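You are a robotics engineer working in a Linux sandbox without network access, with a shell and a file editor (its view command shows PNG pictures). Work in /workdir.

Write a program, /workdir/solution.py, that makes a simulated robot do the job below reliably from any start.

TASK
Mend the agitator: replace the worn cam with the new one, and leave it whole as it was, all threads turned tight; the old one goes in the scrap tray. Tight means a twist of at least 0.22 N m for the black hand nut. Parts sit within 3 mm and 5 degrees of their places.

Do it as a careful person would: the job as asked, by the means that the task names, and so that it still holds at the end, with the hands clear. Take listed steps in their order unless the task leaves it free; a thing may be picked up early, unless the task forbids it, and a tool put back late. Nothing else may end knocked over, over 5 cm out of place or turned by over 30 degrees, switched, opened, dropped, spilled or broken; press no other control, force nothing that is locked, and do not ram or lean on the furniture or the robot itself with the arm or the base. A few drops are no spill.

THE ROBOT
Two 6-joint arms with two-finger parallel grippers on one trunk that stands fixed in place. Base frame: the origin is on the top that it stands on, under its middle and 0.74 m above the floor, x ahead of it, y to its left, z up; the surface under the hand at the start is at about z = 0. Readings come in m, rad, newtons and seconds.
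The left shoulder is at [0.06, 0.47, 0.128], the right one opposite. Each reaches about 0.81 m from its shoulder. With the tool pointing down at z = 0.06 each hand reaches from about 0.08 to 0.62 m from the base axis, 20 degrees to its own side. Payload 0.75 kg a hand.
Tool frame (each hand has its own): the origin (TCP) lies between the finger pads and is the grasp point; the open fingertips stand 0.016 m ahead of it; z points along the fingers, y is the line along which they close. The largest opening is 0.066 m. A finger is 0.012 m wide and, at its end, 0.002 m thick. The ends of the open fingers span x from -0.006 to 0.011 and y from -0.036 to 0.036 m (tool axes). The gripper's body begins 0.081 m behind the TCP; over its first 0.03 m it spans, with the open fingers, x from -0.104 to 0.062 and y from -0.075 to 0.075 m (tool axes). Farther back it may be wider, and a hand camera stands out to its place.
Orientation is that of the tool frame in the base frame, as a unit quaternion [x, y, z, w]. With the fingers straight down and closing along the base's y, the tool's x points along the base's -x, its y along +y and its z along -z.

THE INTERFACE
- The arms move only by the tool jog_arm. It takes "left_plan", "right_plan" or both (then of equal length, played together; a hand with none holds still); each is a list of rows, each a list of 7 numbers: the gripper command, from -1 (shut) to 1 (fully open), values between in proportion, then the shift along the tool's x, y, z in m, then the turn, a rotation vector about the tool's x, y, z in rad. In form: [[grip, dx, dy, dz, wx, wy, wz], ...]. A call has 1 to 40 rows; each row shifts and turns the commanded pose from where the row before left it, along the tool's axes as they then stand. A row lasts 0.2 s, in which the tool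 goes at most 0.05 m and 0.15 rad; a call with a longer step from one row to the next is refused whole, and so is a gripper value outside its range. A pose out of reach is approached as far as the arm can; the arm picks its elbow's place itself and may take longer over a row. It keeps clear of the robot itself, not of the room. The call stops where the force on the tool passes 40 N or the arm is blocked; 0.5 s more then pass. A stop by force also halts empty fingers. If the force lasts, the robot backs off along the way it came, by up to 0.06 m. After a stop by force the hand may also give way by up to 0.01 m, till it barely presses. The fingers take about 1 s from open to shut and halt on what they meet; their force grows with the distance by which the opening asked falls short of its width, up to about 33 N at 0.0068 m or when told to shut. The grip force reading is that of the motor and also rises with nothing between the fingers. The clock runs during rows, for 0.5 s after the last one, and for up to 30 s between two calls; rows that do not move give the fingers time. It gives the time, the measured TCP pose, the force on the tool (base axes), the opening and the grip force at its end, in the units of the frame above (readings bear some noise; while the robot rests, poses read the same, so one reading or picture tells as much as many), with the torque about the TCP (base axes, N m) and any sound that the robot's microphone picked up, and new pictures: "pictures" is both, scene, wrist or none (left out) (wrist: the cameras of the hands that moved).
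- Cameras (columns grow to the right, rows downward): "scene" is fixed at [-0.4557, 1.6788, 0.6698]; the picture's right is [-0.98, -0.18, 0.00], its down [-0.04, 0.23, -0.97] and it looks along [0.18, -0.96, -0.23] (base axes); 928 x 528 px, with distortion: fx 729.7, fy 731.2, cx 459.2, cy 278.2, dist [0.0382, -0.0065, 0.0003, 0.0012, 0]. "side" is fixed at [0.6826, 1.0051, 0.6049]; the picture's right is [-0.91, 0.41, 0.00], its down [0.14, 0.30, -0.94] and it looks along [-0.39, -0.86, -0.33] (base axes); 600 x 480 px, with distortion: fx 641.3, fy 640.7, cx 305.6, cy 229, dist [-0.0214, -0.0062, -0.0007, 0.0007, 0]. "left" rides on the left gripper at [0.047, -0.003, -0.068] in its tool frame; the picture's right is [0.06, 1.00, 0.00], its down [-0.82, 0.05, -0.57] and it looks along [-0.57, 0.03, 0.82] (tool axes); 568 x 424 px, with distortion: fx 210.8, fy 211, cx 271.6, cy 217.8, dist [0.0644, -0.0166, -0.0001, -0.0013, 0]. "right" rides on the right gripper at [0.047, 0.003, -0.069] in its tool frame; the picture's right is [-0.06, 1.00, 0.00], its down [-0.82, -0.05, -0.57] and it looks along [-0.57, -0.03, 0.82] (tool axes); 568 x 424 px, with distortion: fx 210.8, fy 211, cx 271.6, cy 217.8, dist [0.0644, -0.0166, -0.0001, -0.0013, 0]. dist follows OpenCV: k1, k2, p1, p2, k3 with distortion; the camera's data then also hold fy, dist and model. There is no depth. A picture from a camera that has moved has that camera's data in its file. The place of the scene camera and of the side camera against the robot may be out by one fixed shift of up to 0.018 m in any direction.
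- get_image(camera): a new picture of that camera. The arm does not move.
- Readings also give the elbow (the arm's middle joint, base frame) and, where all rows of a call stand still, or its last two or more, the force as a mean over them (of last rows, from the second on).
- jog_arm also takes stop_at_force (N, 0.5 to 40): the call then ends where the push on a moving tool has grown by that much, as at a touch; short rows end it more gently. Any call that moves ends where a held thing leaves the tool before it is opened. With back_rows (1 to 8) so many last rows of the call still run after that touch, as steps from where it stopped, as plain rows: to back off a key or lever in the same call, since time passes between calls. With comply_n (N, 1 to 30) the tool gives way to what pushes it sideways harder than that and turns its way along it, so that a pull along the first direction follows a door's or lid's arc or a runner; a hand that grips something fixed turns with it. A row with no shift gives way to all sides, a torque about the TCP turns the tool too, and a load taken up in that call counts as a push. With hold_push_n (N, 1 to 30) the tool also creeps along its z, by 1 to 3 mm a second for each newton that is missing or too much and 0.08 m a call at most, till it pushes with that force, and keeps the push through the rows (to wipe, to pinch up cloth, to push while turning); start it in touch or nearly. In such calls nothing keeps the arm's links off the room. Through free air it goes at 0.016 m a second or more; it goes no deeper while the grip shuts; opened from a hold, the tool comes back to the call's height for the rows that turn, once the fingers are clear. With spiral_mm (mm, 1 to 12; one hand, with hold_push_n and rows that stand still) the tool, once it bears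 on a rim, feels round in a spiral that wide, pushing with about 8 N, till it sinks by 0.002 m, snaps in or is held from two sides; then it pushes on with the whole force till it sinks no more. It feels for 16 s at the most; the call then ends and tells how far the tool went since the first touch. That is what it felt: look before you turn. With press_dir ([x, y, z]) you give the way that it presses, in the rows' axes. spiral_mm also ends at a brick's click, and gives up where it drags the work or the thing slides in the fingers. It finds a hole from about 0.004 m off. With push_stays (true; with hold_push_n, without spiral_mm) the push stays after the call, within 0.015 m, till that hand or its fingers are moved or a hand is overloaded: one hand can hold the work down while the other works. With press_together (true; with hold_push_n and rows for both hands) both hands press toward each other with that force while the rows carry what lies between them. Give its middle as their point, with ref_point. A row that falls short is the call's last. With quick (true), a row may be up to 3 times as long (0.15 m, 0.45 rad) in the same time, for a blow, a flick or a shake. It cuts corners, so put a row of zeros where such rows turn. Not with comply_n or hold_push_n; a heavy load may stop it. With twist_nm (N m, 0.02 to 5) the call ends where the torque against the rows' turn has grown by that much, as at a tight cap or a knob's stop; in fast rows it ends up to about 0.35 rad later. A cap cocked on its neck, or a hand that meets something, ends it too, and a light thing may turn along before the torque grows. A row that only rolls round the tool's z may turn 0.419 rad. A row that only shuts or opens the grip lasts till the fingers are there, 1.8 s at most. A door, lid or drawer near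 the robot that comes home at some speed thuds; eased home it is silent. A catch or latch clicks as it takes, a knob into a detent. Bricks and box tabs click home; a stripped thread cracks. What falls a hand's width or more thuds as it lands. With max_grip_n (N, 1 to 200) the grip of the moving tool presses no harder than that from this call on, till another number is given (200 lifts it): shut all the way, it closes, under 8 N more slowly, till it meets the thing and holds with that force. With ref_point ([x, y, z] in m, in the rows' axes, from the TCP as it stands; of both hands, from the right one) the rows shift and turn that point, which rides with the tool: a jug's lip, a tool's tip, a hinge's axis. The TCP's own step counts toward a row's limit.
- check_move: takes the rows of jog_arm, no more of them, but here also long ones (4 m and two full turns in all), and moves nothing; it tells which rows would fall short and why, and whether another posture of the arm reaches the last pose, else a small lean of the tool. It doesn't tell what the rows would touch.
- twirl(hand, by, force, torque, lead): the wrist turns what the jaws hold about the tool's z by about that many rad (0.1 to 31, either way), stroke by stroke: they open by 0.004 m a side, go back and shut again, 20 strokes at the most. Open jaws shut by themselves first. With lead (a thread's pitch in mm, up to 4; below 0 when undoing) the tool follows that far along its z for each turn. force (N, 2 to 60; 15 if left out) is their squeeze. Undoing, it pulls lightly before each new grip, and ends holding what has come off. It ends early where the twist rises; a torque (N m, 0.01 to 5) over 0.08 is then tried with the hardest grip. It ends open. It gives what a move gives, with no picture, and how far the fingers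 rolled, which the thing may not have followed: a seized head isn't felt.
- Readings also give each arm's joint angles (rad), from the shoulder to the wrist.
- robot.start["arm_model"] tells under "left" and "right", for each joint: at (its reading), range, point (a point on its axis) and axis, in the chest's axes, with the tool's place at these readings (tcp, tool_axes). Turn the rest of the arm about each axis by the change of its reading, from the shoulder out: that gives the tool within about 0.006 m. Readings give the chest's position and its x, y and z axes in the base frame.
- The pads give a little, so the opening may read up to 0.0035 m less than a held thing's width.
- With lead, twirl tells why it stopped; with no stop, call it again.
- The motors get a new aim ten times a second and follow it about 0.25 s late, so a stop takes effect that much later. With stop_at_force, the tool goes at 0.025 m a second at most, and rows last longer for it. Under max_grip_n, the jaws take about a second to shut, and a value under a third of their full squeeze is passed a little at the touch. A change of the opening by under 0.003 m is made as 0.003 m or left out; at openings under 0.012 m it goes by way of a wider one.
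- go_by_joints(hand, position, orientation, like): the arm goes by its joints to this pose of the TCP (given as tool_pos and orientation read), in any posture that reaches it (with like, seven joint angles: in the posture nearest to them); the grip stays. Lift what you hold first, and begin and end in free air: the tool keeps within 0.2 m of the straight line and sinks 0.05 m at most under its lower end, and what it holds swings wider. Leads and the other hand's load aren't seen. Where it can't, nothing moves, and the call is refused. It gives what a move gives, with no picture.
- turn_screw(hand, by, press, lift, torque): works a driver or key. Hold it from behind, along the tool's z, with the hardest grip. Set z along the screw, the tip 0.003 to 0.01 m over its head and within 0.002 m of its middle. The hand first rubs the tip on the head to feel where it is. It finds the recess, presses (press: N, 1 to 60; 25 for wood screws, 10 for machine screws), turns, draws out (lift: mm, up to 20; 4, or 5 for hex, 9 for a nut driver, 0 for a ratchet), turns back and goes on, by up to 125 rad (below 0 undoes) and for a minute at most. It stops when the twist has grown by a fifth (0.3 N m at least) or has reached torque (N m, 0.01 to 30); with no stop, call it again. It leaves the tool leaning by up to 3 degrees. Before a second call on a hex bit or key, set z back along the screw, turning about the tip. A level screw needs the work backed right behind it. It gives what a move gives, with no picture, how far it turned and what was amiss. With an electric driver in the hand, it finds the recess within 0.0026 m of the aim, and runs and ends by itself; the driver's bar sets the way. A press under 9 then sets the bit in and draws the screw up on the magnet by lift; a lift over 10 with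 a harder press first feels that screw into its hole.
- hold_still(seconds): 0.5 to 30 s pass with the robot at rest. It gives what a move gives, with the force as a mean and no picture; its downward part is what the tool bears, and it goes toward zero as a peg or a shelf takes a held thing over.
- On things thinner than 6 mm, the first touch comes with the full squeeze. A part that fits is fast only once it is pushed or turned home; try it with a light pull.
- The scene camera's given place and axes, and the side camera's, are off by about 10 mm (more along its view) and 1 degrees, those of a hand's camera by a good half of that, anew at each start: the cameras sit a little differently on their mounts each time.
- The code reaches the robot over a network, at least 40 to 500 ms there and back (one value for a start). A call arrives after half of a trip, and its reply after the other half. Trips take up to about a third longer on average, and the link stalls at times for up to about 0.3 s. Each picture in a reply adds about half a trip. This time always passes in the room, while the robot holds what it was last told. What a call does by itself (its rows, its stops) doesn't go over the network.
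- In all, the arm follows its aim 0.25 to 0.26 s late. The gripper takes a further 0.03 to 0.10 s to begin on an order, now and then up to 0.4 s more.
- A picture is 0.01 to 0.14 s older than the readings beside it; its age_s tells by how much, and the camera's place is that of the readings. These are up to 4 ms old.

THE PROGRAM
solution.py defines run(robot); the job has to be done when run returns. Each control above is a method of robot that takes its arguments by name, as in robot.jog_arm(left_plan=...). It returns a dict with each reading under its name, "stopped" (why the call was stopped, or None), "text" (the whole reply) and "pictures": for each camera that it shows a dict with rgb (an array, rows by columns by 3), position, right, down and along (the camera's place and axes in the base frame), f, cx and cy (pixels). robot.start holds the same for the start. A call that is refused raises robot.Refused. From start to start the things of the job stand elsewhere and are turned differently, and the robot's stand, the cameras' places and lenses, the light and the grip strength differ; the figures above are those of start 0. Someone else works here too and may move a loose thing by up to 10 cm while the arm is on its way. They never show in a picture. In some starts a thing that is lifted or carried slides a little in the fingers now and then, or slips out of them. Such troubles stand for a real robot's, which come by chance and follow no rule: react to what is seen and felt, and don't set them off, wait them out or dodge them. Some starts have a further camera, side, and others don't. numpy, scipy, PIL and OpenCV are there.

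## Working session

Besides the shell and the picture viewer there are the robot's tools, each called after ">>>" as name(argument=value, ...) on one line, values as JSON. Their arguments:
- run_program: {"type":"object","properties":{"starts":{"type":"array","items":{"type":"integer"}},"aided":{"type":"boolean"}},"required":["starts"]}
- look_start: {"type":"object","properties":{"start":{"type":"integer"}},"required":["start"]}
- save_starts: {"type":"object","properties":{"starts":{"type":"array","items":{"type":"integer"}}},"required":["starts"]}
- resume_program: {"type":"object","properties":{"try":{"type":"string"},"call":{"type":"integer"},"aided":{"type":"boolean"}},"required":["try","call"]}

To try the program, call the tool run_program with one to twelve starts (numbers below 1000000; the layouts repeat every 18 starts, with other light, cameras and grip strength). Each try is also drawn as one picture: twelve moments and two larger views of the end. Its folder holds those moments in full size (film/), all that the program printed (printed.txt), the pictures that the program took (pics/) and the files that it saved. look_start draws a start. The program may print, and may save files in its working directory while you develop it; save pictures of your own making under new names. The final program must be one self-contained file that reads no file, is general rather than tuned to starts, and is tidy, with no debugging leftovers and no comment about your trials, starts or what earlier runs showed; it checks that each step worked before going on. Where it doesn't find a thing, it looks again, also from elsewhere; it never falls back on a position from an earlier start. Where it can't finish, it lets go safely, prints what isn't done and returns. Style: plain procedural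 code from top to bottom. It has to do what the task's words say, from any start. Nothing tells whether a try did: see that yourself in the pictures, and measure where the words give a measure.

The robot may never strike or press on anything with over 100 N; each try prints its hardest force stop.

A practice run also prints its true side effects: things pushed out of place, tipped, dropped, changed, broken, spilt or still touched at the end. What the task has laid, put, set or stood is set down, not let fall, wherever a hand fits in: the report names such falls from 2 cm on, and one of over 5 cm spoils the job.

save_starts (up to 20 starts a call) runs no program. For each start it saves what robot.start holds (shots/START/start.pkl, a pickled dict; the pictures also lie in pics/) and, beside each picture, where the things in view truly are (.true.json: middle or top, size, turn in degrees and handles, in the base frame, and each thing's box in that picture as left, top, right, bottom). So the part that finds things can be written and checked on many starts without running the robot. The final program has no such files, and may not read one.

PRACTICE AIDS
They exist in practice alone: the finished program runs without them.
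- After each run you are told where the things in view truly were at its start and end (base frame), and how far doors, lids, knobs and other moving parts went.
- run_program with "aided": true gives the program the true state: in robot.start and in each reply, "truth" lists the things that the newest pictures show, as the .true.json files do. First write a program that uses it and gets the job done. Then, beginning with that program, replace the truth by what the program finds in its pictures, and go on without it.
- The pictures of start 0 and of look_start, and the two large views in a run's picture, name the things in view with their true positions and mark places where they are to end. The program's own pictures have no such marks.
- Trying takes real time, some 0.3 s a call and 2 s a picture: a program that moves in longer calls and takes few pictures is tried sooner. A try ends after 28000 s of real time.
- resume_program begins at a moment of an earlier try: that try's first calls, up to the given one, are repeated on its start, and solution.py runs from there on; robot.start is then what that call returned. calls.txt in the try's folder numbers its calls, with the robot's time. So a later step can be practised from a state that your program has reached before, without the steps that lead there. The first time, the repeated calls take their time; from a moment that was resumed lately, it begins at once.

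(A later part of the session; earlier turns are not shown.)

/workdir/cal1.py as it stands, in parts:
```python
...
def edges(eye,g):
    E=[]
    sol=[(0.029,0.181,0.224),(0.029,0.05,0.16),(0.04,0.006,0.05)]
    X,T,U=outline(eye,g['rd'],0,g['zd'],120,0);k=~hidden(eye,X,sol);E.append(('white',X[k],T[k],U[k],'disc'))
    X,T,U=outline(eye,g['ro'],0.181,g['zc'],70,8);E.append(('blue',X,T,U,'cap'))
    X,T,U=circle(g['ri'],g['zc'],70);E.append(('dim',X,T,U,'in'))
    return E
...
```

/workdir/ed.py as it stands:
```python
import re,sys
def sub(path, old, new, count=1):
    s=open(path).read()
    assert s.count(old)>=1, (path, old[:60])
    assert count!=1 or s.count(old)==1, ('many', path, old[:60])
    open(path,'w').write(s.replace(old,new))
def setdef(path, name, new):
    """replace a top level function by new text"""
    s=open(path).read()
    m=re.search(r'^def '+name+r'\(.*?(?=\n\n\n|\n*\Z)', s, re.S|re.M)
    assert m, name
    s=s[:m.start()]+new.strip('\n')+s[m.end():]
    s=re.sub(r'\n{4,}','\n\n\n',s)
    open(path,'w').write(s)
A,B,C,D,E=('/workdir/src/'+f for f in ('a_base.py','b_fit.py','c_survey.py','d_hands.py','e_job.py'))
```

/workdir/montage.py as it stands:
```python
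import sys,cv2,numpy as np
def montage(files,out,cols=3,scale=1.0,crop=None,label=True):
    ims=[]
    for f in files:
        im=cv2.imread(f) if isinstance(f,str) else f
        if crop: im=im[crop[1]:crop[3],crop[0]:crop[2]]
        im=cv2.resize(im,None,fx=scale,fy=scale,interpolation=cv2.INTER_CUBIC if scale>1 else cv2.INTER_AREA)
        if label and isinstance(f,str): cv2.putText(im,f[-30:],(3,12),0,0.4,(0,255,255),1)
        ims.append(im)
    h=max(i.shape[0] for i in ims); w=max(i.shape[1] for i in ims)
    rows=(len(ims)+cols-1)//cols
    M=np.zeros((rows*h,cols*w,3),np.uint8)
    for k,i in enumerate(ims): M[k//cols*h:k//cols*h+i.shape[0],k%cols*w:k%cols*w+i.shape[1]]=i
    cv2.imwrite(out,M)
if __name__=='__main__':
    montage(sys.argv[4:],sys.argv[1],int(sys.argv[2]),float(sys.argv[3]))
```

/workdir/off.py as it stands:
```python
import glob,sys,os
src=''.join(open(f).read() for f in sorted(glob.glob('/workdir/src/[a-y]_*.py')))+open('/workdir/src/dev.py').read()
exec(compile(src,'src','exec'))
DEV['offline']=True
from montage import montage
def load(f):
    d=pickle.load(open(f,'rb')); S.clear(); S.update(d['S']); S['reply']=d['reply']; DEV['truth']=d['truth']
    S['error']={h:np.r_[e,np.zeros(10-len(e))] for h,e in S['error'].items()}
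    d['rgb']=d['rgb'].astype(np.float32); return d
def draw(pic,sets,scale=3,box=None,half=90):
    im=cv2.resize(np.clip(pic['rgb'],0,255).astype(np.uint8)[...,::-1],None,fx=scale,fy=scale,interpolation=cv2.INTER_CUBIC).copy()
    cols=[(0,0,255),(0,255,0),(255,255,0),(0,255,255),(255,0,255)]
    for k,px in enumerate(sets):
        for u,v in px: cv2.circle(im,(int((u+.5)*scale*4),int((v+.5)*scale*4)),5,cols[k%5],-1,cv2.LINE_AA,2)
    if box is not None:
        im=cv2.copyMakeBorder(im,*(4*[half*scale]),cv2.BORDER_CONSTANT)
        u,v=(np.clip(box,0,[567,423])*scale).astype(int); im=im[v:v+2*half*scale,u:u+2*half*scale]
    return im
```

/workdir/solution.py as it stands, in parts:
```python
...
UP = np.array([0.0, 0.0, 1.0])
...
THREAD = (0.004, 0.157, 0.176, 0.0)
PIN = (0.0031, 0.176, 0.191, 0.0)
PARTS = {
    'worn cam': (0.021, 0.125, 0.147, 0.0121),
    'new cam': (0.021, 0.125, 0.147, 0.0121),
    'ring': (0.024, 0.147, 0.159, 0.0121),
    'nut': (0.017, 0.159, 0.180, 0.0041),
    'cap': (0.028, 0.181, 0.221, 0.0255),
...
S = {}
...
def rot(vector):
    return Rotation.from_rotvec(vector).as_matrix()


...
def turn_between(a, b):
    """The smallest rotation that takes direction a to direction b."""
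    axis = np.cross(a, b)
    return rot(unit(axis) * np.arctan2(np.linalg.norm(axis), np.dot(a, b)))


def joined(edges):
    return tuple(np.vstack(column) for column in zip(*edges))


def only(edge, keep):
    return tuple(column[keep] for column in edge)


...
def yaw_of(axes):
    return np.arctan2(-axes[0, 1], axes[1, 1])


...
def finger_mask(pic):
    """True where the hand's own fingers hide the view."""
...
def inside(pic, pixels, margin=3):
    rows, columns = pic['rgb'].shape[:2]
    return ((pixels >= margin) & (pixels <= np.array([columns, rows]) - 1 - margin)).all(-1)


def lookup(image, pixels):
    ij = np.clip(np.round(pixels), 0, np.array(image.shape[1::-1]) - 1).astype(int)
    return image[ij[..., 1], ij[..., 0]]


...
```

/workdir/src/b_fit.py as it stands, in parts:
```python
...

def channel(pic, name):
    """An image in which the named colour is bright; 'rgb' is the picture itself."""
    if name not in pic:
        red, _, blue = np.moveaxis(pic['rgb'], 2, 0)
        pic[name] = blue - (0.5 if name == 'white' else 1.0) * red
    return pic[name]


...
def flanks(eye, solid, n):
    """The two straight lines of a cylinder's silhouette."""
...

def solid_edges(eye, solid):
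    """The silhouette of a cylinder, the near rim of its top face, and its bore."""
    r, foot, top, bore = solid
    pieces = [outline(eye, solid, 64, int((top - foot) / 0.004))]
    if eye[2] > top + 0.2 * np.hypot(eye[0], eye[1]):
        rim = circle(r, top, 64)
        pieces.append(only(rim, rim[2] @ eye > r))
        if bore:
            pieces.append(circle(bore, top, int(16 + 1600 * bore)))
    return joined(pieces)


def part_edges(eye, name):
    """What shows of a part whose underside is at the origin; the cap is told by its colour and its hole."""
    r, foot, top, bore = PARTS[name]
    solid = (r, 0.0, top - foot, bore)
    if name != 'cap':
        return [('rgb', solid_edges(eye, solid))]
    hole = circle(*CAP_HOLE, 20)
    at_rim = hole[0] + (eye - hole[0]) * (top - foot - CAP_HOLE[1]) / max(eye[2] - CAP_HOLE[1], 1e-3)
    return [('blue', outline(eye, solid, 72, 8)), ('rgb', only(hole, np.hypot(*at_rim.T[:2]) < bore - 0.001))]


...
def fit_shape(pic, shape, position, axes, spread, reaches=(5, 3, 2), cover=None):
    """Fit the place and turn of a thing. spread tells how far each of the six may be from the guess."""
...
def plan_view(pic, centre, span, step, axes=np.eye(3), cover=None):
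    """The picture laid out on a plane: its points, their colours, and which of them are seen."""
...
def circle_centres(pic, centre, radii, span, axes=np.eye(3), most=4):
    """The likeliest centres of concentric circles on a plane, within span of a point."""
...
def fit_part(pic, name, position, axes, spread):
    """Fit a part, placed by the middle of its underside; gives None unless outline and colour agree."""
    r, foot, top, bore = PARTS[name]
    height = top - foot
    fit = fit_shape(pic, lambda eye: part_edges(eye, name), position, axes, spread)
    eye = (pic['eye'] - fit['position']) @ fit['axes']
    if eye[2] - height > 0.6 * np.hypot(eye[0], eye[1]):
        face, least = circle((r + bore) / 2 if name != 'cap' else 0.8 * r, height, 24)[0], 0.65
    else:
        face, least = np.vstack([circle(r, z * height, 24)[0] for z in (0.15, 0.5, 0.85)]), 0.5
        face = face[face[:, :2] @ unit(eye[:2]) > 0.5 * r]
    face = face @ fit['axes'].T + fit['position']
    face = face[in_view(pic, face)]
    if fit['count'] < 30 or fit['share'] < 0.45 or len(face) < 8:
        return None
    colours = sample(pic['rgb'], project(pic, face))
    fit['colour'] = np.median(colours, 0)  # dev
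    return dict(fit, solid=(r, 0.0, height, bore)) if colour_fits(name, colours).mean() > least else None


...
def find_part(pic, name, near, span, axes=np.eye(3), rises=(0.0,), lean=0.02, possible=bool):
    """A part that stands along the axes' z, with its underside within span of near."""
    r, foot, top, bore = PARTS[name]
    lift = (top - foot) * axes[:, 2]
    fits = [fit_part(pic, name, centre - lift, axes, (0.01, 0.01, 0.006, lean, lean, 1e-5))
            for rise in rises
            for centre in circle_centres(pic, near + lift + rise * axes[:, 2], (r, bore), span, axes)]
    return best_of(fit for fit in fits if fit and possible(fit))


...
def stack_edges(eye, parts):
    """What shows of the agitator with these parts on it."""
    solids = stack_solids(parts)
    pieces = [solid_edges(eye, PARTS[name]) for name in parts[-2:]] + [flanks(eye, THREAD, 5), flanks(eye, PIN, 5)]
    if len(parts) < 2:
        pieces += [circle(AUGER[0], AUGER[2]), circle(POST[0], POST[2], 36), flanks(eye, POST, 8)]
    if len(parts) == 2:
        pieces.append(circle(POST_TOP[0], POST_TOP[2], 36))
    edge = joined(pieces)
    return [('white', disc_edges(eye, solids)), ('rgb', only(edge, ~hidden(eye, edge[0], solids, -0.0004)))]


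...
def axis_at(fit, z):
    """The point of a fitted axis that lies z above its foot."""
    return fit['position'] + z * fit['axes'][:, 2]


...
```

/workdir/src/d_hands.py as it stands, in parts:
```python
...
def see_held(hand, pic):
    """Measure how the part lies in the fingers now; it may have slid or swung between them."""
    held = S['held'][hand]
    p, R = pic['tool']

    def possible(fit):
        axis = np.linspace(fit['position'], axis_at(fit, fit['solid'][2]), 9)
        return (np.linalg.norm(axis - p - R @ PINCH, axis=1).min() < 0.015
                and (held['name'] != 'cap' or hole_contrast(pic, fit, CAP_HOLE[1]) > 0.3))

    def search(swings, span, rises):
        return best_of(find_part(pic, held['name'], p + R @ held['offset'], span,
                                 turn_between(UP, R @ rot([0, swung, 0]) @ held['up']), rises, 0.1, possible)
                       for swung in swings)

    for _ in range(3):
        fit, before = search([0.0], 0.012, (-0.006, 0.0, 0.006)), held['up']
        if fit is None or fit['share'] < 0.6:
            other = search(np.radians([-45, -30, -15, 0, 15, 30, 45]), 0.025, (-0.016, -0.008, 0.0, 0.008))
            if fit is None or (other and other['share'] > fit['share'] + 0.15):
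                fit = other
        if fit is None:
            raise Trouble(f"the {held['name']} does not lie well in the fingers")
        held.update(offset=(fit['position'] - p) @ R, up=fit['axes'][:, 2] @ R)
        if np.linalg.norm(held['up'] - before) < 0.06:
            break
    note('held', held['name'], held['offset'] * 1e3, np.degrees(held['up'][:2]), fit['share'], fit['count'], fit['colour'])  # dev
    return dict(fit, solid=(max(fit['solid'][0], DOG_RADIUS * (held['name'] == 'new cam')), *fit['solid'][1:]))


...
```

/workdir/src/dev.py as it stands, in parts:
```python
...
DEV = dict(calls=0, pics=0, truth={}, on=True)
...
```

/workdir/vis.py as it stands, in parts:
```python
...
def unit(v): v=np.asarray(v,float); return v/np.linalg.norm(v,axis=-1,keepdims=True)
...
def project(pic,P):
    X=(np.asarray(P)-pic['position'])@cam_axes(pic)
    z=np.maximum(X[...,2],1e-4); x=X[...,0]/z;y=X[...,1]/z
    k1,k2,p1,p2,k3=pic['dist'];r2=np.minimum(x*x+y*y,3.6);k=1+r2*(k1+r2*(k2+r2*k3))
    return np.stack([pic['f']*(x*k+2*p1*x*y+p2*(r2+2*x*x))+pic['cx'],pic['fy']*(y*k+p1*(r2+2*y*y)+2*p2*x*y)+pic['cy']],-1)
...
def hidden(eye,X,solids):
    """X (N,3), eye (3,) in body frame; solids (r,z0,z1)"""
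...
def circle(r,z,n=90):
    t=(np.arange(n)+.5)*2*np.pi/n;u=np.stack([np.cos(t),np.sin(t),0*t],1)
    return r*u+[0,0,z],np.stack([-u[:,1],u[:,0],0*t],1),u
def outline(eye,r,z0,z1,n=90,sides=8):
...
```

```bash
cd /workdir; nproc; ls runs | wc -l; ls runs/028_start95 | head -20; ls runs/028_start95/p*.pkl | wc -l; wc -l src/*.py; ls -la yaws.pkl close.pkl
```

```text
2
99
calls.txt
dbg.txt
film.png
p001.fit
p001.pkl
p002.fit
p002.pkl
p003.fit
p003.pkl
p004.fit
p004.pkl
p005.fit
p005.pkl
p006.fit
p006.pkl
p007.fit
p007.pkl
p008.fit
p008.pkl
p009.fit
108
  483 src/a_base.py
  388 src/b_fit.py
  172 src/c_survey.py
  584 src/d_hands.py
   49 src/dev.py
  170 src/e_job.py
 1846 total
-rw-r--r-- 1 agent agent 6834 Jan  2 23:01 close.pkl
```

```bash
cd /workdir
cat > index.py <<'EOF'
import glob,pickle,os
idx=pickle.load(open('index.pkl','rb')) if os.path.exists('index.pkl') else {}
for f in sorted(glob.glob('runs/0[2-9]*_start*/p[0-9]*.pkl')):
    if f not in idx and f[5:8]>='023':
        d=pickle.load(open(f,'rb')); h=d['hand']
        idx[f]=dict(hand=h,calls=d['calls'],on=d['S'].get('on'),held=d['S']['held'].get(h))
pickle.dump(idx,open('index.pkl','wb')); print(len(idx))
EOF
time python3 index.py
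cat > t28.py <<'EOF'
exec(open('off.py').read())
import copy, multiprocessing as mp
note=lambda *a: None
dev_fit=lambda *a: None
idx=pickle.load(open('index.pkl','rb'))
eps=[]; last=None
for f,d in sorted(idx.items()):
    if f[5:8] not in ('025','026','028'): continue
    key=d['held'] and (f.split('/')[1],d['held']['name'],d['held']['width'])
    if key and key!=last: eps.append([])
    if key: eps[-1].append(f)
    last=key
names=sys.argv[1].split(',')
eps=[e for e in eps if idx[e[0]]['held']['name'] in names]
def one(ep):
    held=None; res=[]
    for f in ep:
        pic=load(f); h=pic['hand']
        if held is None:
            held=copy.deepcopy(S['held'][h])
            if len(sys.argv)>2: held.update(offset=held['offset']+[0,0,float(sys.argv[2])],up=rot([0,float(sys.argv[3]),0])@held['up'])
        S['held'][h]=held
        try:
            fit=see_held(h,pic); res.append(np.r_[held['offset']*1e3,np.degrees(held['up'][:2]),fit['share'],fit['count']])
        except Trouble: res.append(np.full(7,np.nan))
    return np.array(res)
with mp.Pool(2) as P: R=P.map(one,eps)
for name in names:
    dev=np.vstack([r-np.median(r,0) for e,r in zip(eps,R) if idx[e[0]]['held']['name']==name and len(r)>1]); al=np.vstack([r for e,r in zip(eps,R) if idx[e[0]]['held']['name']==name])
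    print(name,len(al),'fail',np.isnan(al[:,0]).sum(),'rms',np.sqrt(np.nanmean(dev**2,0))[:5],'share',np.nanpercentile(al[:,5],[0,5,50]),'count',np.nanpercentile(al[:,6],[0,5,50]))
for e,r in zip(eps,R):
    d=np.ptp(r,axis=0)
    if not (d[:3].max()<2.5 and d[3:5].max()<3.5): print(e[0][5:],idx[e[0]]['held']['name'],' '.join(str(x[[0,2,3,5,6]].round(1)) for x in r[:6]))
EOF
export OMP_NUM_THREADS=1 OPENBLAS_NUM_THREADS=1; time python3 t28.py "new cam,worn cam,ring,nut,cap"
```

```text
3972
new cam 166 fail 0 rms [0.7  0.2  0.74 4.04 0.54] share [0.48 0.51 0.62] count [34. 57. 68.]
worn cam 70 fail 0 rms [0.12 0.08 0.16 0.36 0.33] share [0.54 0.59 0.66] count [60.  65.  75.5]
ring 153 fail 0 rms [0.19 0.07 0.31 0.63 0.5 ] share [0.56 0.61 0.71] count [62. 68. 78.]
nut 160 fail 0 rms [0.18 0.04 0.52 0.95 0.28] share [0.63 0.71 0.8 ] count [59.   65.95 75.  ]
cap 153 fail 0 rms [0.36 0.13 0.23 0.87 0.61] share [0.51 0.63 0.79] count [41. 51. 64.]
025_start70/p066.pkl new cam [-1.2 24.1  0.7  0.6 66. ] [-1.2 24.   0.6  0.6 64. ] [-2.2 25.   1.5  0.6 72. ] [-3.9 26.5  3.7  0.6 64. ] [-1.2 24.2  0.3  0.6 66. ] [-2.5 25.3  2.   0.6 67. ]
026_start19/p059.pkl nut [-1.3 25.5  0.7  0.8 78. ] [-1.3 25.5  0.7  0.9 82. ] [-0.7 28.3 -2.5  0.8 74. ] [-0.7 28.3 -3.1  0.8 76. ]
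026_start59/p040.pkl new cam [  4.1  22.5 -25.6   0.5  56. ] [  4.1  22.4 -25.5   0.5  56. ] [  4.5  26.7 -28.6   0.5  59. ] [  4.8  21.8 -55.3   0.5  38. ] [  4.5  22.1 -55.2   0.5  35. ] [  4.4  22.3 -55.3   0.5  36. ]
028_start101/p076.pkl cap [ 0.6 23.6  0.9  0.9 68. ] [-1.2 24.9 -2.3  0.7 54. ] [ 0.5 23.5  1.9  0.8 68. ]
028_start104/p073.pkl cap [-0.6 24.1  0.5  0.8 62. ] [ 0.  23.6  0.2  0.6 50. ] [-0.2 23.6  1.6  0.7 54. ] [-0.6 23.8  2.3  0.7 61. ] [-0.5 23.9  1.   0.7 60. ]
028_start88/p070.pkl nut [-1.8 24.8 -0.2  0.8 72. ] [-1.1 26.3 -3.4  0.8 74. ] [-0.1 28.9 -7.5  0.8 73. ] [-0.  28.9 -7.6  0.8 75. ]
028_start92/p075.pkl cap [-1.7 25.3 -0.4  0.8 68. ] [-3.1 26.1 -3.2  0.7 57. ] [-1.6 25.3 -0.7  0.8 69. ] [-1.7 25.2  0.3  0.9 70. ]
028_start93/p087.pkl cap [ 1.  56.3 -0.6  0.8 72. ] [ 1.1 57.4 -6.2  0.8 79. ] [ 1.6 57.2 -6.5  0.9 84. ]
028_start95/p041.pkl new cam [  7.8  24.3 -28.2   0.6  63. ] [  3.7  28.2 -24.9   0.5  59. ] [  3.   29.7 -24.2   0.5  62. ] [ -2.7  21.6 -42.3   0.7  45. ] [  4.6  25.4 -31.    0.5  58. ] [  2.8  27.8 -31.    0.5  61. ]
028_start95/p056.pkl new cam [  5.6  24.4 -23.6   0.6  64. ] [  2.5  28.4 -21.3   0.6  63. ] [  5.2  25.2 -22.3   0.6  70. ] [  4.7  25.7 -22.6   0.5  58. ]
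real	0m8.321s
user	0m1.660s
sys	0m3.362s

real	2m44.756s
user	4m38.538s
sys	0m1.337s
```

```bash
cd /workdir && cp -r src src_028 && python3 - <<'EOF'
exec(open('/workdir/ed.py').read())
setdef(B,'channel','''
def channel(pic, name):
    """An image in which the named colour is bright; 'rgb' is the picture itself."""
    if name not in pic:
        pic[name] = pic['rgb'] @ np.float32({'white': (-0.5, 0, 1), 'blue': (-1, 0, 1), 'green': (-0.5, 1, -0.5)}[name])
    return pic[name]
''')
setdef(B,'solid_edges','''
def face_edges(eye, solid):
    """The near rim of a cylinder's top face and its bore, unless the face is seen edge on."""
    r, _, top, bore = solid
    rim = circle(r, top, 64)
    edge = joined([only(rim, rim[2] @ eye > r), circle(bore, top, int(16 + 1600 * bore))])
    return edge if eye[2] > top + 0.2 * np.hypot(eye[0], eye[1]) else only(edge, slice(0))


def solid_outline(eye, solid):
    return outline(eye, solid, 64, int((solid[2] - solid[1]) / 0.004))
''')
sub(B,'''    """What shows of a part whose underside is at the origin; the cap is told by its colour and its hole."""''','''    """What shows of a part whose underside is at the origin, and in which colour it is sought."""''')
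sub(B,"        return [('rgb', solid_edges(eye, solid))]","        return [('green' if name == 'new cam' else 'rgb', solid_outline(eye, solid)), ('rgb', face_edges(eye, solid))]")
sub(B,"    pieces = [solid_edges(eye, PARTS[name]) for name in parts[-2:]] + [flanks(eye, THREAD, 5), flanks(eye, PIN, 5)]","    pieces = [edges(eye, PARTS[name]) for name in parts[-2:] for edges in (solid_outline, face_edges)]\n    pieces += [flanks(eye, THREAD, 5), flanks(eye, PIN, 5)]")
sub(D,"""            if fit is None or (other and other['share'] > fit['share'] + 0.15):""","""            if fit is None or (other and merit(other) > 1.4 * merit(fit)):""")
setdef(B,'best_of','''
def merit(fit):
    return fit['share'] * fit['count']


def best_of(fits):
    return max(filter(None, fits), key=merit, default=None)
''')
EOF
grep -n solid_edges src/*.py; export OMP_NUM_THREADS=1 OPENBLAS_NUM_THREADS=1; time python3 t28.py "new cam"; grep -n -E "held cap|TROUBLE|line up|put on cap|press|shut" runs/028_start93/dbg.txt | tail -22 | cut -c1-200
```

```text
new cam 166 fail 3 rms [0.18 0.09 0.23 0.49 0.33] share [0.47 0.53 0.61] count [53. 58. 67.]
028_start95/p041.pkl new cam [  7.9  22.8 -27.2   0.6  64. ] [nan nan nan nan nan] [  6.4  25.  -26.    0.5  60. ] [  4.1  27.9 -24.8   0.5  55. ] [  5.9  25.5 -26.1   0.6  64. ] [nan nan nan nan nan]
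028_start95/p056.pkl new cam [  5.7  24.2 -23.7   0.6  59. ] [ -0.5  30.3 -27.9   0.5  65. ] [nan nan nan nan nan] [  3.1  28.3 -17.3   0.5  54. ]
329:[453 560s] line up 205.649 [34.85 73.12  0.04] 1.145
335:[457 565s] line up 201.698 [ 0.31 -0.44 -0.  ] 1.117
374:[503 611s] shut right [ 186.09 -195.55   25.36] z [-0.6  -0.04] yaw 64.835 F [0.9, 1.0, 3.2] Tz 0.060 w 31.400 33.100 nut:[183, -195, 11] y-116 t0 | base:[263, -11, 96] y-76 t0
378:[507 615s] line up 205.612 [30.25 75.06  0.08] 1.150
384:[511 620s] line up 202.606 [ 0.76 -1.54 -0.01] 1.402
401:[534 642s] shut right [267.03 -12.15 191.6 ] z [-1.53 -0.31] yaw -131.519 F [-1.8, -3.2, -1.2] Tz -0.090 w 32.900 33.000 nut:[263, -11, 177] y-115 t0 | base:[263, -11, 96] y-76 t0
403:[543 657s] shut right [266.43 -13.05 191.39] z [-1.74 -0.4 ] yaw -131.779 F [-3.2, -4.5, 0.1] Tz -0.060 w 32.900 33.500 nut:[263, -11, 176] y-82 t0 | base:[263, -11, 96] y-76 t0
405:[551 672s] shut right [265.45 -14.04 191.17] z [-2.06 -0.53] yaw -132.146 F [-2.2, -2.3, -0.1] Tz -0.010 w 32.600 33.400 nut:[263, -11, 175] y-50 t0 | base:[263, -11, 96] y-76 t0
407:[559 686s] shut right [265.97 -13.85 186.57] z [-2.27 -0.62] yaw -132.663 F [-3.4, -4.5, -0.5] Tz -0.080 w 31.800 33.100 nut:[263, -11, 173] y-20 t0 | base:[263, -11, 96] y-76 t0
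409:[564 698s] shut right [266.38 -13.35 186.47] z [-2.46 -0.47] yaw -132.156 F [0.2, 1.0, 0.2] Tz -0.070 w 31.400 33.200 nut:[263, -12, 172] y10 t0 | base:[263, -12, 96] y-76 t0
411:[569 710s] shut right [266.77 -12.95 186.37] z [-2.41 -0.31] yaw -132.304 F [0.9, 1.6, -0.2] Tz -0.100 w 31.400 33.100 nut:[263, -12, 171] y45 t0 | base:[263, -12, 96] y-76 t0
413:[575 732s] shut right [267.16 -12.76 187.08] z [-2.15 -0.32] yaw -132.299 F [3.0, 5.7, 2.3] Tz -0.100 w 31.400 33.000 nut:[263, -12, 170] y80 t0 | base:[263, -12, 96] y-76 t0
441:[608 775s] shut right [ 130.49 -125.24   26.34] z [1.18 6.46] yaw 78.548 F [-0.4, -0.6, 7.0] Tz 0.030 w 54.400 33.000 cap:[128, -123, 20] y-112 t0 | base:[263, -12, 96] y-76 t0
442:[610 777s] held cap [ 1.01 -1.32 56.29] [-0.56  1.42] 0.766 72 [39.48 63.79 84.99]
443:[612 781s] held cap [ 1.1  -1.29 57.39] [-6.24  1.92] 0.840 79 [42.97 68.44 91.42]
445:[612 781s] line up 204.754 [34.21 74.29  0.06] 4.793
449:[616 787s] held cap [ 1.57 -1.49 57.2 ] [-6.52  2.26] 0.884 84 [35.6  59.01 79.87]
451:[616 787s] line up 203.011 [0.19 0.54 0.  ] 0.430
461:[627 796s] put on cap 182.269 cap:[263, -12, 202] y-115 t0 | base:[263, -12, 96] y-76 t0
462:[628 798s] press 16 181.840 [0.8, 1.6, 16.8] cap:[263, -12, 202] y-115 t1 | base:[264, -12, 96] y-76 t0
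463:[629 800s]    >> jog_arm {'hold_push_n': 23, 'press_dir': [0.1722819698727333, -0.04061300835117131, 0.9842100926171399]} ['heard: snap']
464:[629 800s] press 23 180.518 [0.4, -0.6, 25.6] cap:[264, -12, 201] y-115 t0 | base:[264, -12, 96] y-76 t0
real	2m2.899s
user	3m24.759s
sys	0m0.617s
```

```bash
cd /workdir && cat > t27.py <<'EOF'
exec(open('off.py').read())
ims=[]
run='runs/028_start95'
idx=pickle.load(open('index.pkl','rb'))
fs=[f for f in sorted(idx) if f.startswith(run) and idx[f]['held'] and idx[f]['held']['name']=='new cam']
for f in fs[:3]+fs[7:9]+['runs/026_start73/'+[g for g in sorted(idx) if '026_start73' in g and idx[g]['held'] and idx[g]['held']['name']=='new cam'][1][-8:]]:
    pic=load(f); h=pic['hand']; held=S['held'][h]; p,R=pic['tool']
    o,u=(np.array([7.8,0,24.0])/1e3,unit([-.49,0,-.87])) if f in fs[:6] else (np.array([5.6,0,24.4])/1e3,unit([-.41,0,-.91])) if f in fs else (held['offset'],held['up'])
    fit=fit_shape(pic,lambda e:part_edges(e,'new cam'),p+R@o,turn_between(UP,R@u),(.01,.01,.006,.1,.1,1e-5))
    print(f,(fit['position']-p)@R*1e3,np.degrees((fit['axes'][:,2]@R)[:2]),fit['share'],fit['count'])
    X=fit['edges'][0]@fit['axes'].T+fit['position']
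    ims.append(draw(pic,[project(pic,X),fit['edges'][1]],scale=5,box=project(pic,axis_at(fit,.011)),half=62))
montage(ims,'v/a.png',3,1)
EOF
python3 t27.py
```

```text
runs/028_start95/p041.pkl [ 7.95 -0.22 22.81] [-27.23   0.1 ] 0.5871559633027523 64
runs/028_start95/p042.pkl [ 7.34  0.04 23.79] [-26.4   -0.06] 0.5272727272727272 58
runs/028_start95/p043.pkl [ 7.72  0.   23.44] [-26.36   0.02] 0.6055045871559633 66
runs/028_start95/p057.pkl [ 5.22  0.08 25.23] [-22.66   0.08] 0.5871559633027523 64
runs/028_start95/p058.pkl [ 5.4  -0.03 25.01] [-22.56   0.2 ] 0.6055045871559633 66
runs/026_start73/p042.pkl [-0.02 -0.03 23.73] [ 0.27 -0.2 ] 0.6055045871559633 66
```

View /workdir/v/a.png

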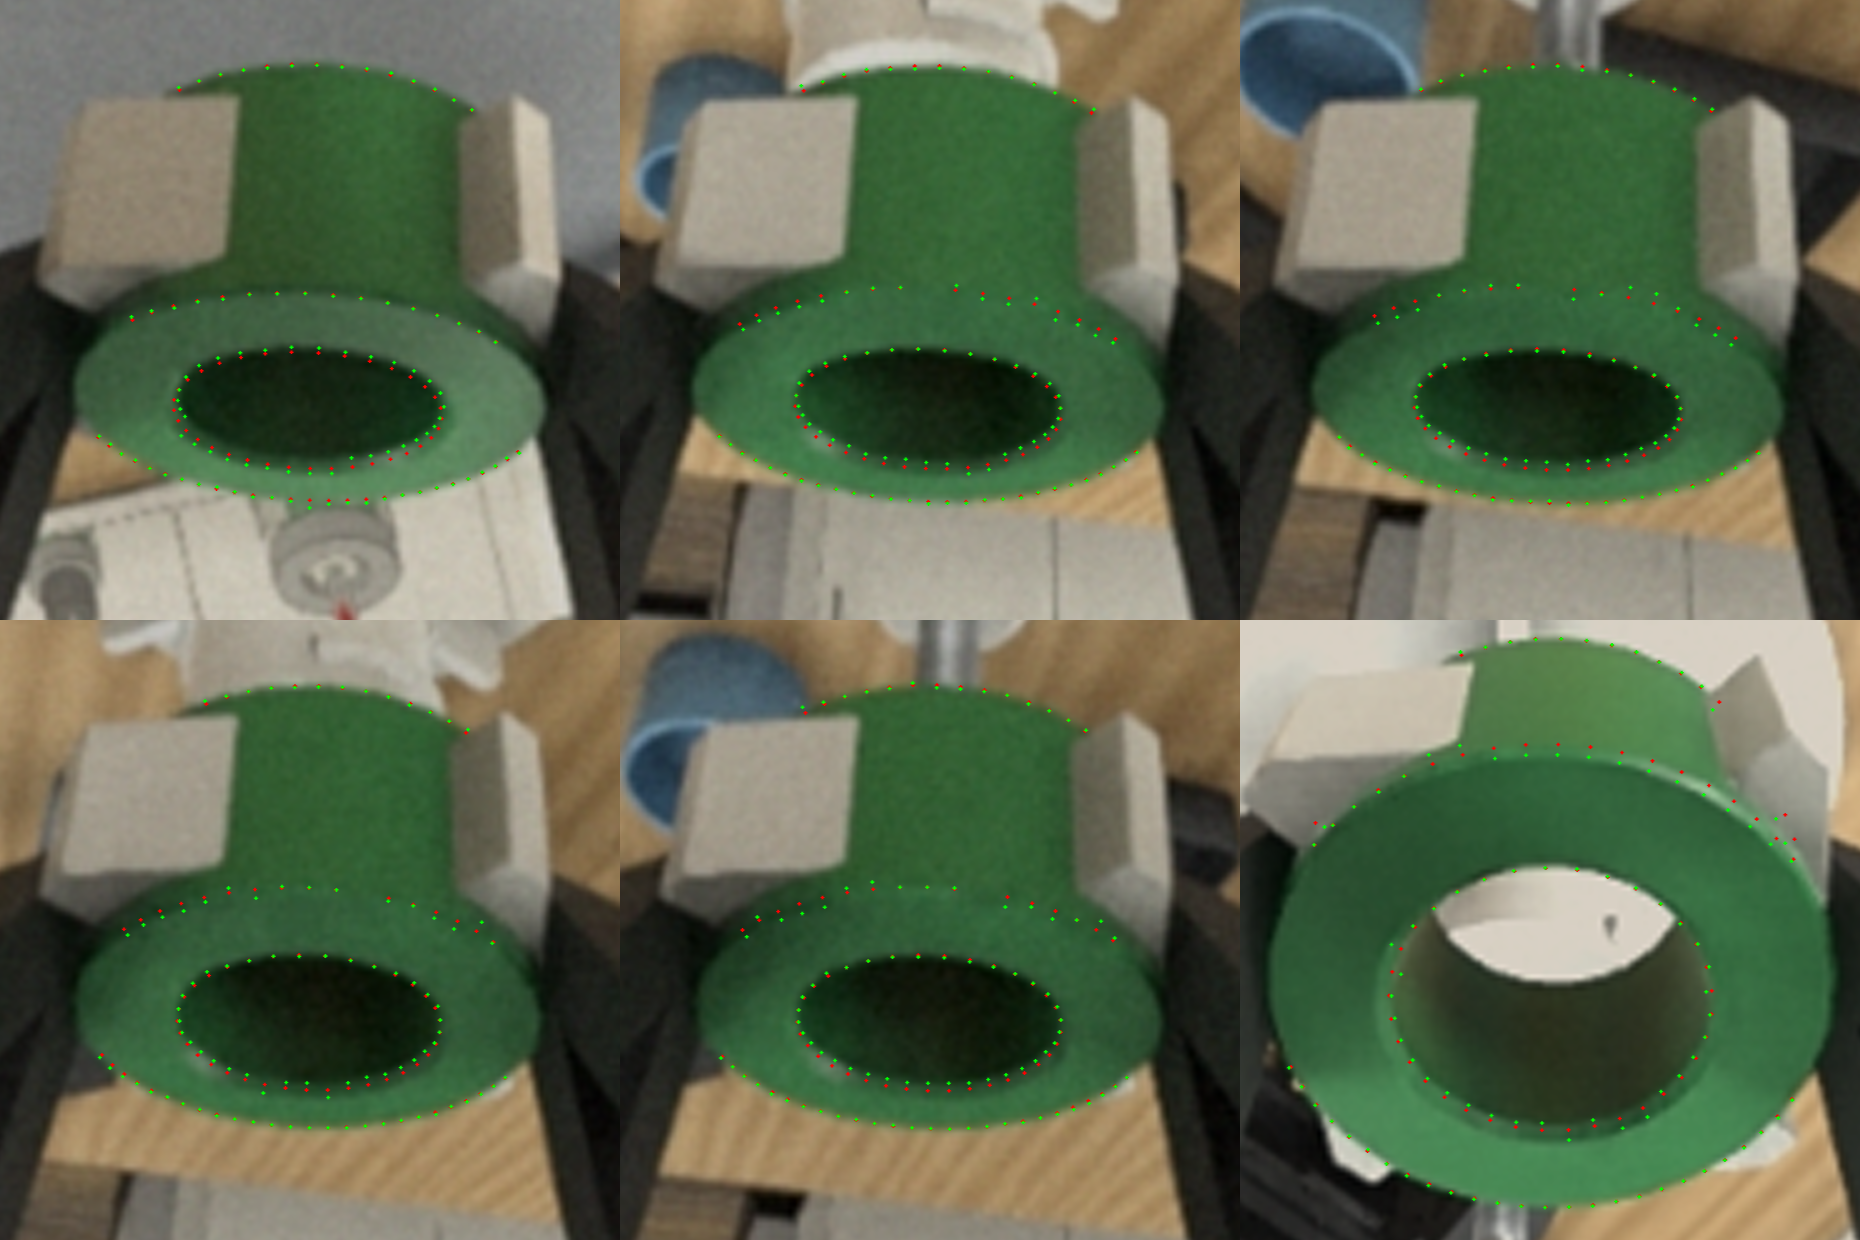

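```bash
cd /workdir && python3 - <<'EOF'
exec(open('/workdir/ed.py').read())
sub(B,"""    fits = [fit_part(pic, name, centre - lift, axes, (0.01, 0.01, 0.006, lean, lean, 1e-5))
            for rise in rises
            for centre in circle_centres(pic, near + lift + rise * axes[:, 2], (r, bore), span, axes)]
""","""    guesses = [centre - lift for rise in rises
               for centre in circle_centres(pic, near + lift + rise * axes[:, 2], (r, bore), span, axes)]
    fits = [fit_part(pic, name, guess, axes, (0.01, 0.01, 0.006, lean, lean, 1e-5)) for guess in [near] + guesses]
""")
sub(D,"search([0.0], 0.012, (-0.006, 0.0, 0.006))","search([0.0], 0.012, np.linspace(-0.006, 0.006, 5))")
sub(D,"0.025, (-0.016, -0.008, 0.0, 0.008))","0.025, np.linspace(-0.016, 0.008, 7))")
sub(D,"fit['share'] < 0.6:\n            other","fit['share'] < (0.55 if held['name'] == 'new cam' else 0.6):\n            other")
EOF
export OMP_NUM_THREADS=1 OPENBLAS_NUM_THREADS=1; time python3 t28.py "new cam,worn cam,ring,nut,cap"; time python3 t28.py "new cam" 0.005 0.15
```

```text
new cam 166 fail 0 rms [0.61 0.1  0.63 0.56 0.39] share [0.46 0.54 0.61] count [58. 60. 68.]
worn cam 70 fail 0 rms [0.11 0.07 0.12 0.39 0.3 ] share [0.55 0.59 0.66] count [61. 66. 76.]
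ring 153 fail 0 rms [0.19 0.07 0.32 0.7  0.5 ] share [0.58 0.62 0.71] count [64. 69. 79.]
nut 160 fail 0 rms [0.18 0.03 0.51 0.92 0.26] share [0.63 0.71 0.81] count [59. 67. 76.]
cap 153 fail 0 rms [0.31 0.12 0.2  0.88 0.58] share [0.55 0.65 0.81] count [45. 53. 66.]
026_start19/p059.pkl nut [-1.3 25.5  0.7  0.8 78. ] [-1.3 25.5  0.7  0.9 82. ] [-0.7 28.3 -2.5  0.8 75. ] [-0.7 28.3 -3.1  0.8 76. ]
026_start69/p078.pkl cap [-1.  24.5  1.5  0.8 67. ] [-1.5 24.2  4.3  0.8 62. ] [-0.9 24.4  0.7  0.9 74. ]
028_start88/p061.pkl ring [-0.8 21.6  1.1  0.8 87. ] [-1.  21.9  5.1  0.7 76. ] [-0.7 21.4  1.2  0.7 75. ]
028_start88/p070.pkl nut [-1.8 24.8 -0.2  0.8 72. ] [-1.2 26.2 -1.2  0.9 83. ] [-0.1 28.9 -7.5  0.8 73. ] [-0.  28.9 -7.6  0.8 75. ]
028_start92/p075.pkl cap [-1.7 25.3 -0.4  0.8 68. ] [-3.1 26.2 -3.3  0.7 56. ] [-1.6 25.3 -0.2  0.8 69. ] [-1.7 25.2  0.4  0.9 70. ]
028_start93/p087.pkl cap [ 1.  56.3 -0.6  0.8 72. ] [ 1.1 57.4 -6.2  0.8 79. ] [ 1.6 57.2 -6.5  0.9 84. ]
028_start95/p041.pkl new cam [  7.9  22.8 -27.2   0.6  64. ] [ -0.4  31.4 -30.3   0.5  65. ] [ -0.9  32.2 -30.1   0.5  59. ] [  0.7  30.2 -30.6   0.5  60. ] [  1.5  29.2 -30.8   0.5  61. ] [  1.5  29.4 -30.8   0.5  59. ]
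028_start97/p085.pkl cap [-1.3 25.   1.5  0.8 66. ] [-1.3 24.6  3.8  0.8 59. ] [-1.2 24.6  2.7  0.9 73. ] [-1.1 24.6  2.2  0.9 73. ]
new cam 166 fail 1 rms [0.26 0.1  0.33 0.54 0.39] share [0.48 0.55 0.62] count [56.  60.2 68. ]
028_start95/p041.pkl new cam [  8.   22.8 -27.2   0.6  64. ] [nan nan nan nan nan] [  6.4  25.  -26.    0.5  60. ] [  5.1  26.7 -25.2   0.5  56. ] [  0.8  30.  -30.6   0.5  63. ] [  1.7  29.2 -30.8   0.5  59. ]
028_start95/p056.pkl new cam [  5.7  24.3 -23.5   0.6  59. ] [  2.1  29.1 -21.2   0.6  64. ] [  3.7  27.1 -21.8   0.5  59. ] [  4.   26.7 -22.4   0.6  63. ]
real	3m20.473s
user	5m31.858s
sys	0m1.523s

real	1m37.135s
user	2m36.208s
sys	0m0.360s
```

```bash
cd /workdir && python3 - <<'EOF'
exec(open('/workdir/ed.py').read())
setdef(B,'in_view','''
def in_view(pic, points, cover=None):
    """Which points lie in the picture, clear of a cover (a fit and its solid), and between or clear of the fingers."""
    pixels, (p, R) = project(pic, points), pic['tool']
    free = (np.abs((points - p) @ R[:, 1]) < pic['width'] / 2 + 0.002) | ~lookup(finger_mask(pic), pixels)
    free &= inside(pic, pixels) & ((points - pic['eye']) @ pic['axes'][:, 2] > 0.01)
    if cover is not None:
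        position, axes = cover['position'], cover['axes']
        free &= ~hidden((pic['eye'] - position) @ axes, (points - position) @ axes, [cover['solid']], 0.002)
    return free
''')
EOF
export OMP_NUM_THREADS=1 OPENBLAS_NUM_THREADS=1; time python3 t28.py "new cam,worn cam,ring,nut,cap"; time python3 t28.py "new cam" 0.005 0.15
```

```text
new cam 166 fail 0 rms [0.61 0.09 0.6  0.52 0.27] share [0.45 0.57 0.64] count [62. 76. 84.]
worn cam 70 fail 0 rms [0.08 0.08 0.09 0.36 0.34] share [0.6  0.62 0.7 ] count [78.   81.45 92.  ]
ring 153 fail 0 rms [0.17 0.07 0.23 0.56 0.43] share [0.58 0.63 0.74] count [73. 80. 92.]
nut 160 fail 0 rms [0.19 0.05 0.52 1.08 0.42] share [0.6  0.65 0.74] count [71. 78. 89.]
cap 153 fail 0 rms [0.28 0.11 0.13 0.49 0.25] share [0.59 0.66 0.79] count [64.  71.6 85. ]
026_start19/p059.pkl nut [-1.3 25.5  0.8  0.8 99. ] [ -1.4  25.5   0.7   0.8 101. ] [-0.5 28.2 -5.   0.7 88. ] [-0.5 28.2 -5.   0.7 87. ]
028_start88/p070.pkl nut [-1.8 24.9 -0.5  0.7 88. ] [-1.1 26.3 -3.3  0.8 94. ] [-0.1 28.9 -7.6  0.7 90. ] [-0.1 29.  -7.7  0.7 90. ]
028_start89/p058.pkl ring [-2.6 22.1  2.1  0.8 97. ] [-2.9 21.7  4.4  0.7 94. ] [-2.7 21.6  3.8  0.6 80. ] [-2.6 21.6  6.8  0.7 85. ]
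028_start95/p041.pkl new cam [  8.   23.5 -27.9   0.7 100. ] [  0.8  30.2 -30.3   0.5  63. ] [  3.1  27.3 -31.4   0.5  63. ] [  0.7  30.2 -30.6   0.5  65. ] [  2.1  28.5 -30.9   0.5  70. ] [  0.4  30.6 -30.8   0.5  62. ]
028_start95/p056.pkl new cam [  5.8  24.1 -23.7   0.6  80. ] [  3.9  26.7 -22.1   0.6  83. ] [  7.1  23.5 -20.4   0.5  65. ] [  2.8  28.1 -21.5   0.5  66. ]
new cam 166 fail 0 rms [0.7  0.09 0.68 0.63 0.25] share [0.46 0.58 0.64] count [63. 77. 85.]
028_start95/p041.pkl new cam [  7.5  23.4 -27.    0.6  83. ] [  8.1  22.8 -28.1   0.6  83. ] [  5.3  26.5 -25.6   0.5  67. ] [  8.4  23.2 -28.6   0.7  97. ] [  2.   28.6 -31.    0.5  66. ] [  0.3  30.7 -30.8   0.5  63. ]
028_start95/p056.pkl new cam [  5.9  24.  -23.8   0.6  80. ] [  3.9  26.8 -22.1   0.6  83. ] [  7.1  23.5 -20.4   0.5  65. ] [  2.8  28.1 -21.5   0.5  66. ]
real	2m36.806s
user	4m8.810s
sys	0m1.385s

real	1m27.768s
user	2m1.155s
sys	0m0.425s
```

```bash
cd /workdir && python3 - <<'EOF'
exec(open('/workdir/ed.py').read())
sub(B,"""        face, least = np.vstack([circle(r, z * height, 24)[0] for z in (0.15, 0.5, 0.85)]), 0.5
        face = face[face[:, :2] @ unit(eye[:2]) > 0.5 * r]
""","""        face = np.vstack([circle(r, z * height, 24)[0] for z in (0.15, 0.5, 0.85)])
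        face, least = face[face[:, :2] @ unit(eye[:2]) > 0.5 * r], 0.25 if name == 'new cam' else 0.5
""")
sub(D,"fit['share'] < (0.55 if held['name'] == 'new cam' else 0.6):\n            other","fit['share'] < 0.58:\n            other")
EOF
export OMP_NUM_THREADS=1 OPENBLAS_NUM_THREADS=1; time python3 t28.py "new cam"; time python3 t28.py "new cam" 0.005 0.15;  time python3 t28.py "new cam,worn cam,ring,nut,cap" -0.012 0.35
```

```text
new cam 166 fail 0 rms [0.12 0.07 0.16 0.45 0.2 ] share [0.53 0.58 0.64] count [71. 78. 84.]
new cam 166 fail 0 rms [0.13 0.07 0.16 0.49 0.23] share [0.53 0.58 0.64] count [71. 78. 85.]
Still running in the background as job /tmp/bash_jobs.1000/5e78bb9522eb (pid 3555).
real	0m35.416s
user	1m4.184s
sys	0m0.578s

real	0m53.335s
user	1m41.934s
sys	0m0.576s
```

```bash
cd /workdir; cat > t29.py <<'EOF'
exec(open('off.py').read())
idx=pickle.load(open('index.pkl','rb'))
ims=[]
for run in ('026_start73','028_start85','028_start89'):
    f=[g for g in sorted(idx) if run in g and idx[g]['held'] and idx[g]['held']['name']=='new cam'][0]
    pic=load(f); fit=see_held(pic['hand'],pic); cy=np.radians(DEV['truth']['new cam']['yaw']); print(DEV['truth']['new cam'], np.degrees(yaw_of(pic['tool'][1])))
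    axes=turn_between(UP,fit['axes'][:,2])@rot(UP*cy)
    pts,col,seen=plan_view(pic,axis_at(fit,.019),.03,.0001,axes)
    im=np.clip(col,0,255).astype(np.uint8)[::-1,:,::-1].copy()
    for k in range(0,601,50):
        for j in range(0,601,50): cv2.circle(im,(k,j),1,(0,0,255),-1)
    cv2.circle(im,(300,300),210,(255,0,0),1)
    ims.append(im)
montage(ims,'v/a.png',3,1)
EOF
python3 t29.py
```

```text
held new cam [-0.01  0.19 23.7 ] [ 0.14 -0.56] 0.641 84 [ 72.59 125.83  83.8 ]
{'name': 'new cam', 'centre': [0.293, 0.288, 0.078], 'size': [0.052, 0.052, 0.022], 'yaw': -90.0, 'tilt': 1, 'foot_top_z': [0.066, 0.09]} -39.8739875585833
held new cam [-0.59  0.21 23.48] [ 0.15 -0.56] 0.672 88 [ 83.81 141.8   95.11]
{'name': 'new cam', 'centre': [0.24, 0.339, 0.08], 'size': [0.052, 0.052, 0.022], 'yaw': -90.0, 'tilt': 1, 'foot_top_z': [0.068, 0.091]} -39.01520517352547
held new cam [-0.14  0.11 25.64] [ 0.58 -0.02] 0.629 83 [ 78.56 137.33  89.21]
{'name': 'new cam', 'centre': [0.29, 0.291, 0.077], 'size': [0.052, 0.052, 0.022], 'yaw': -86.0, 'tilt': 2, 'foot_top_z': [0.065, 0.089]} -39.00449846451393
```

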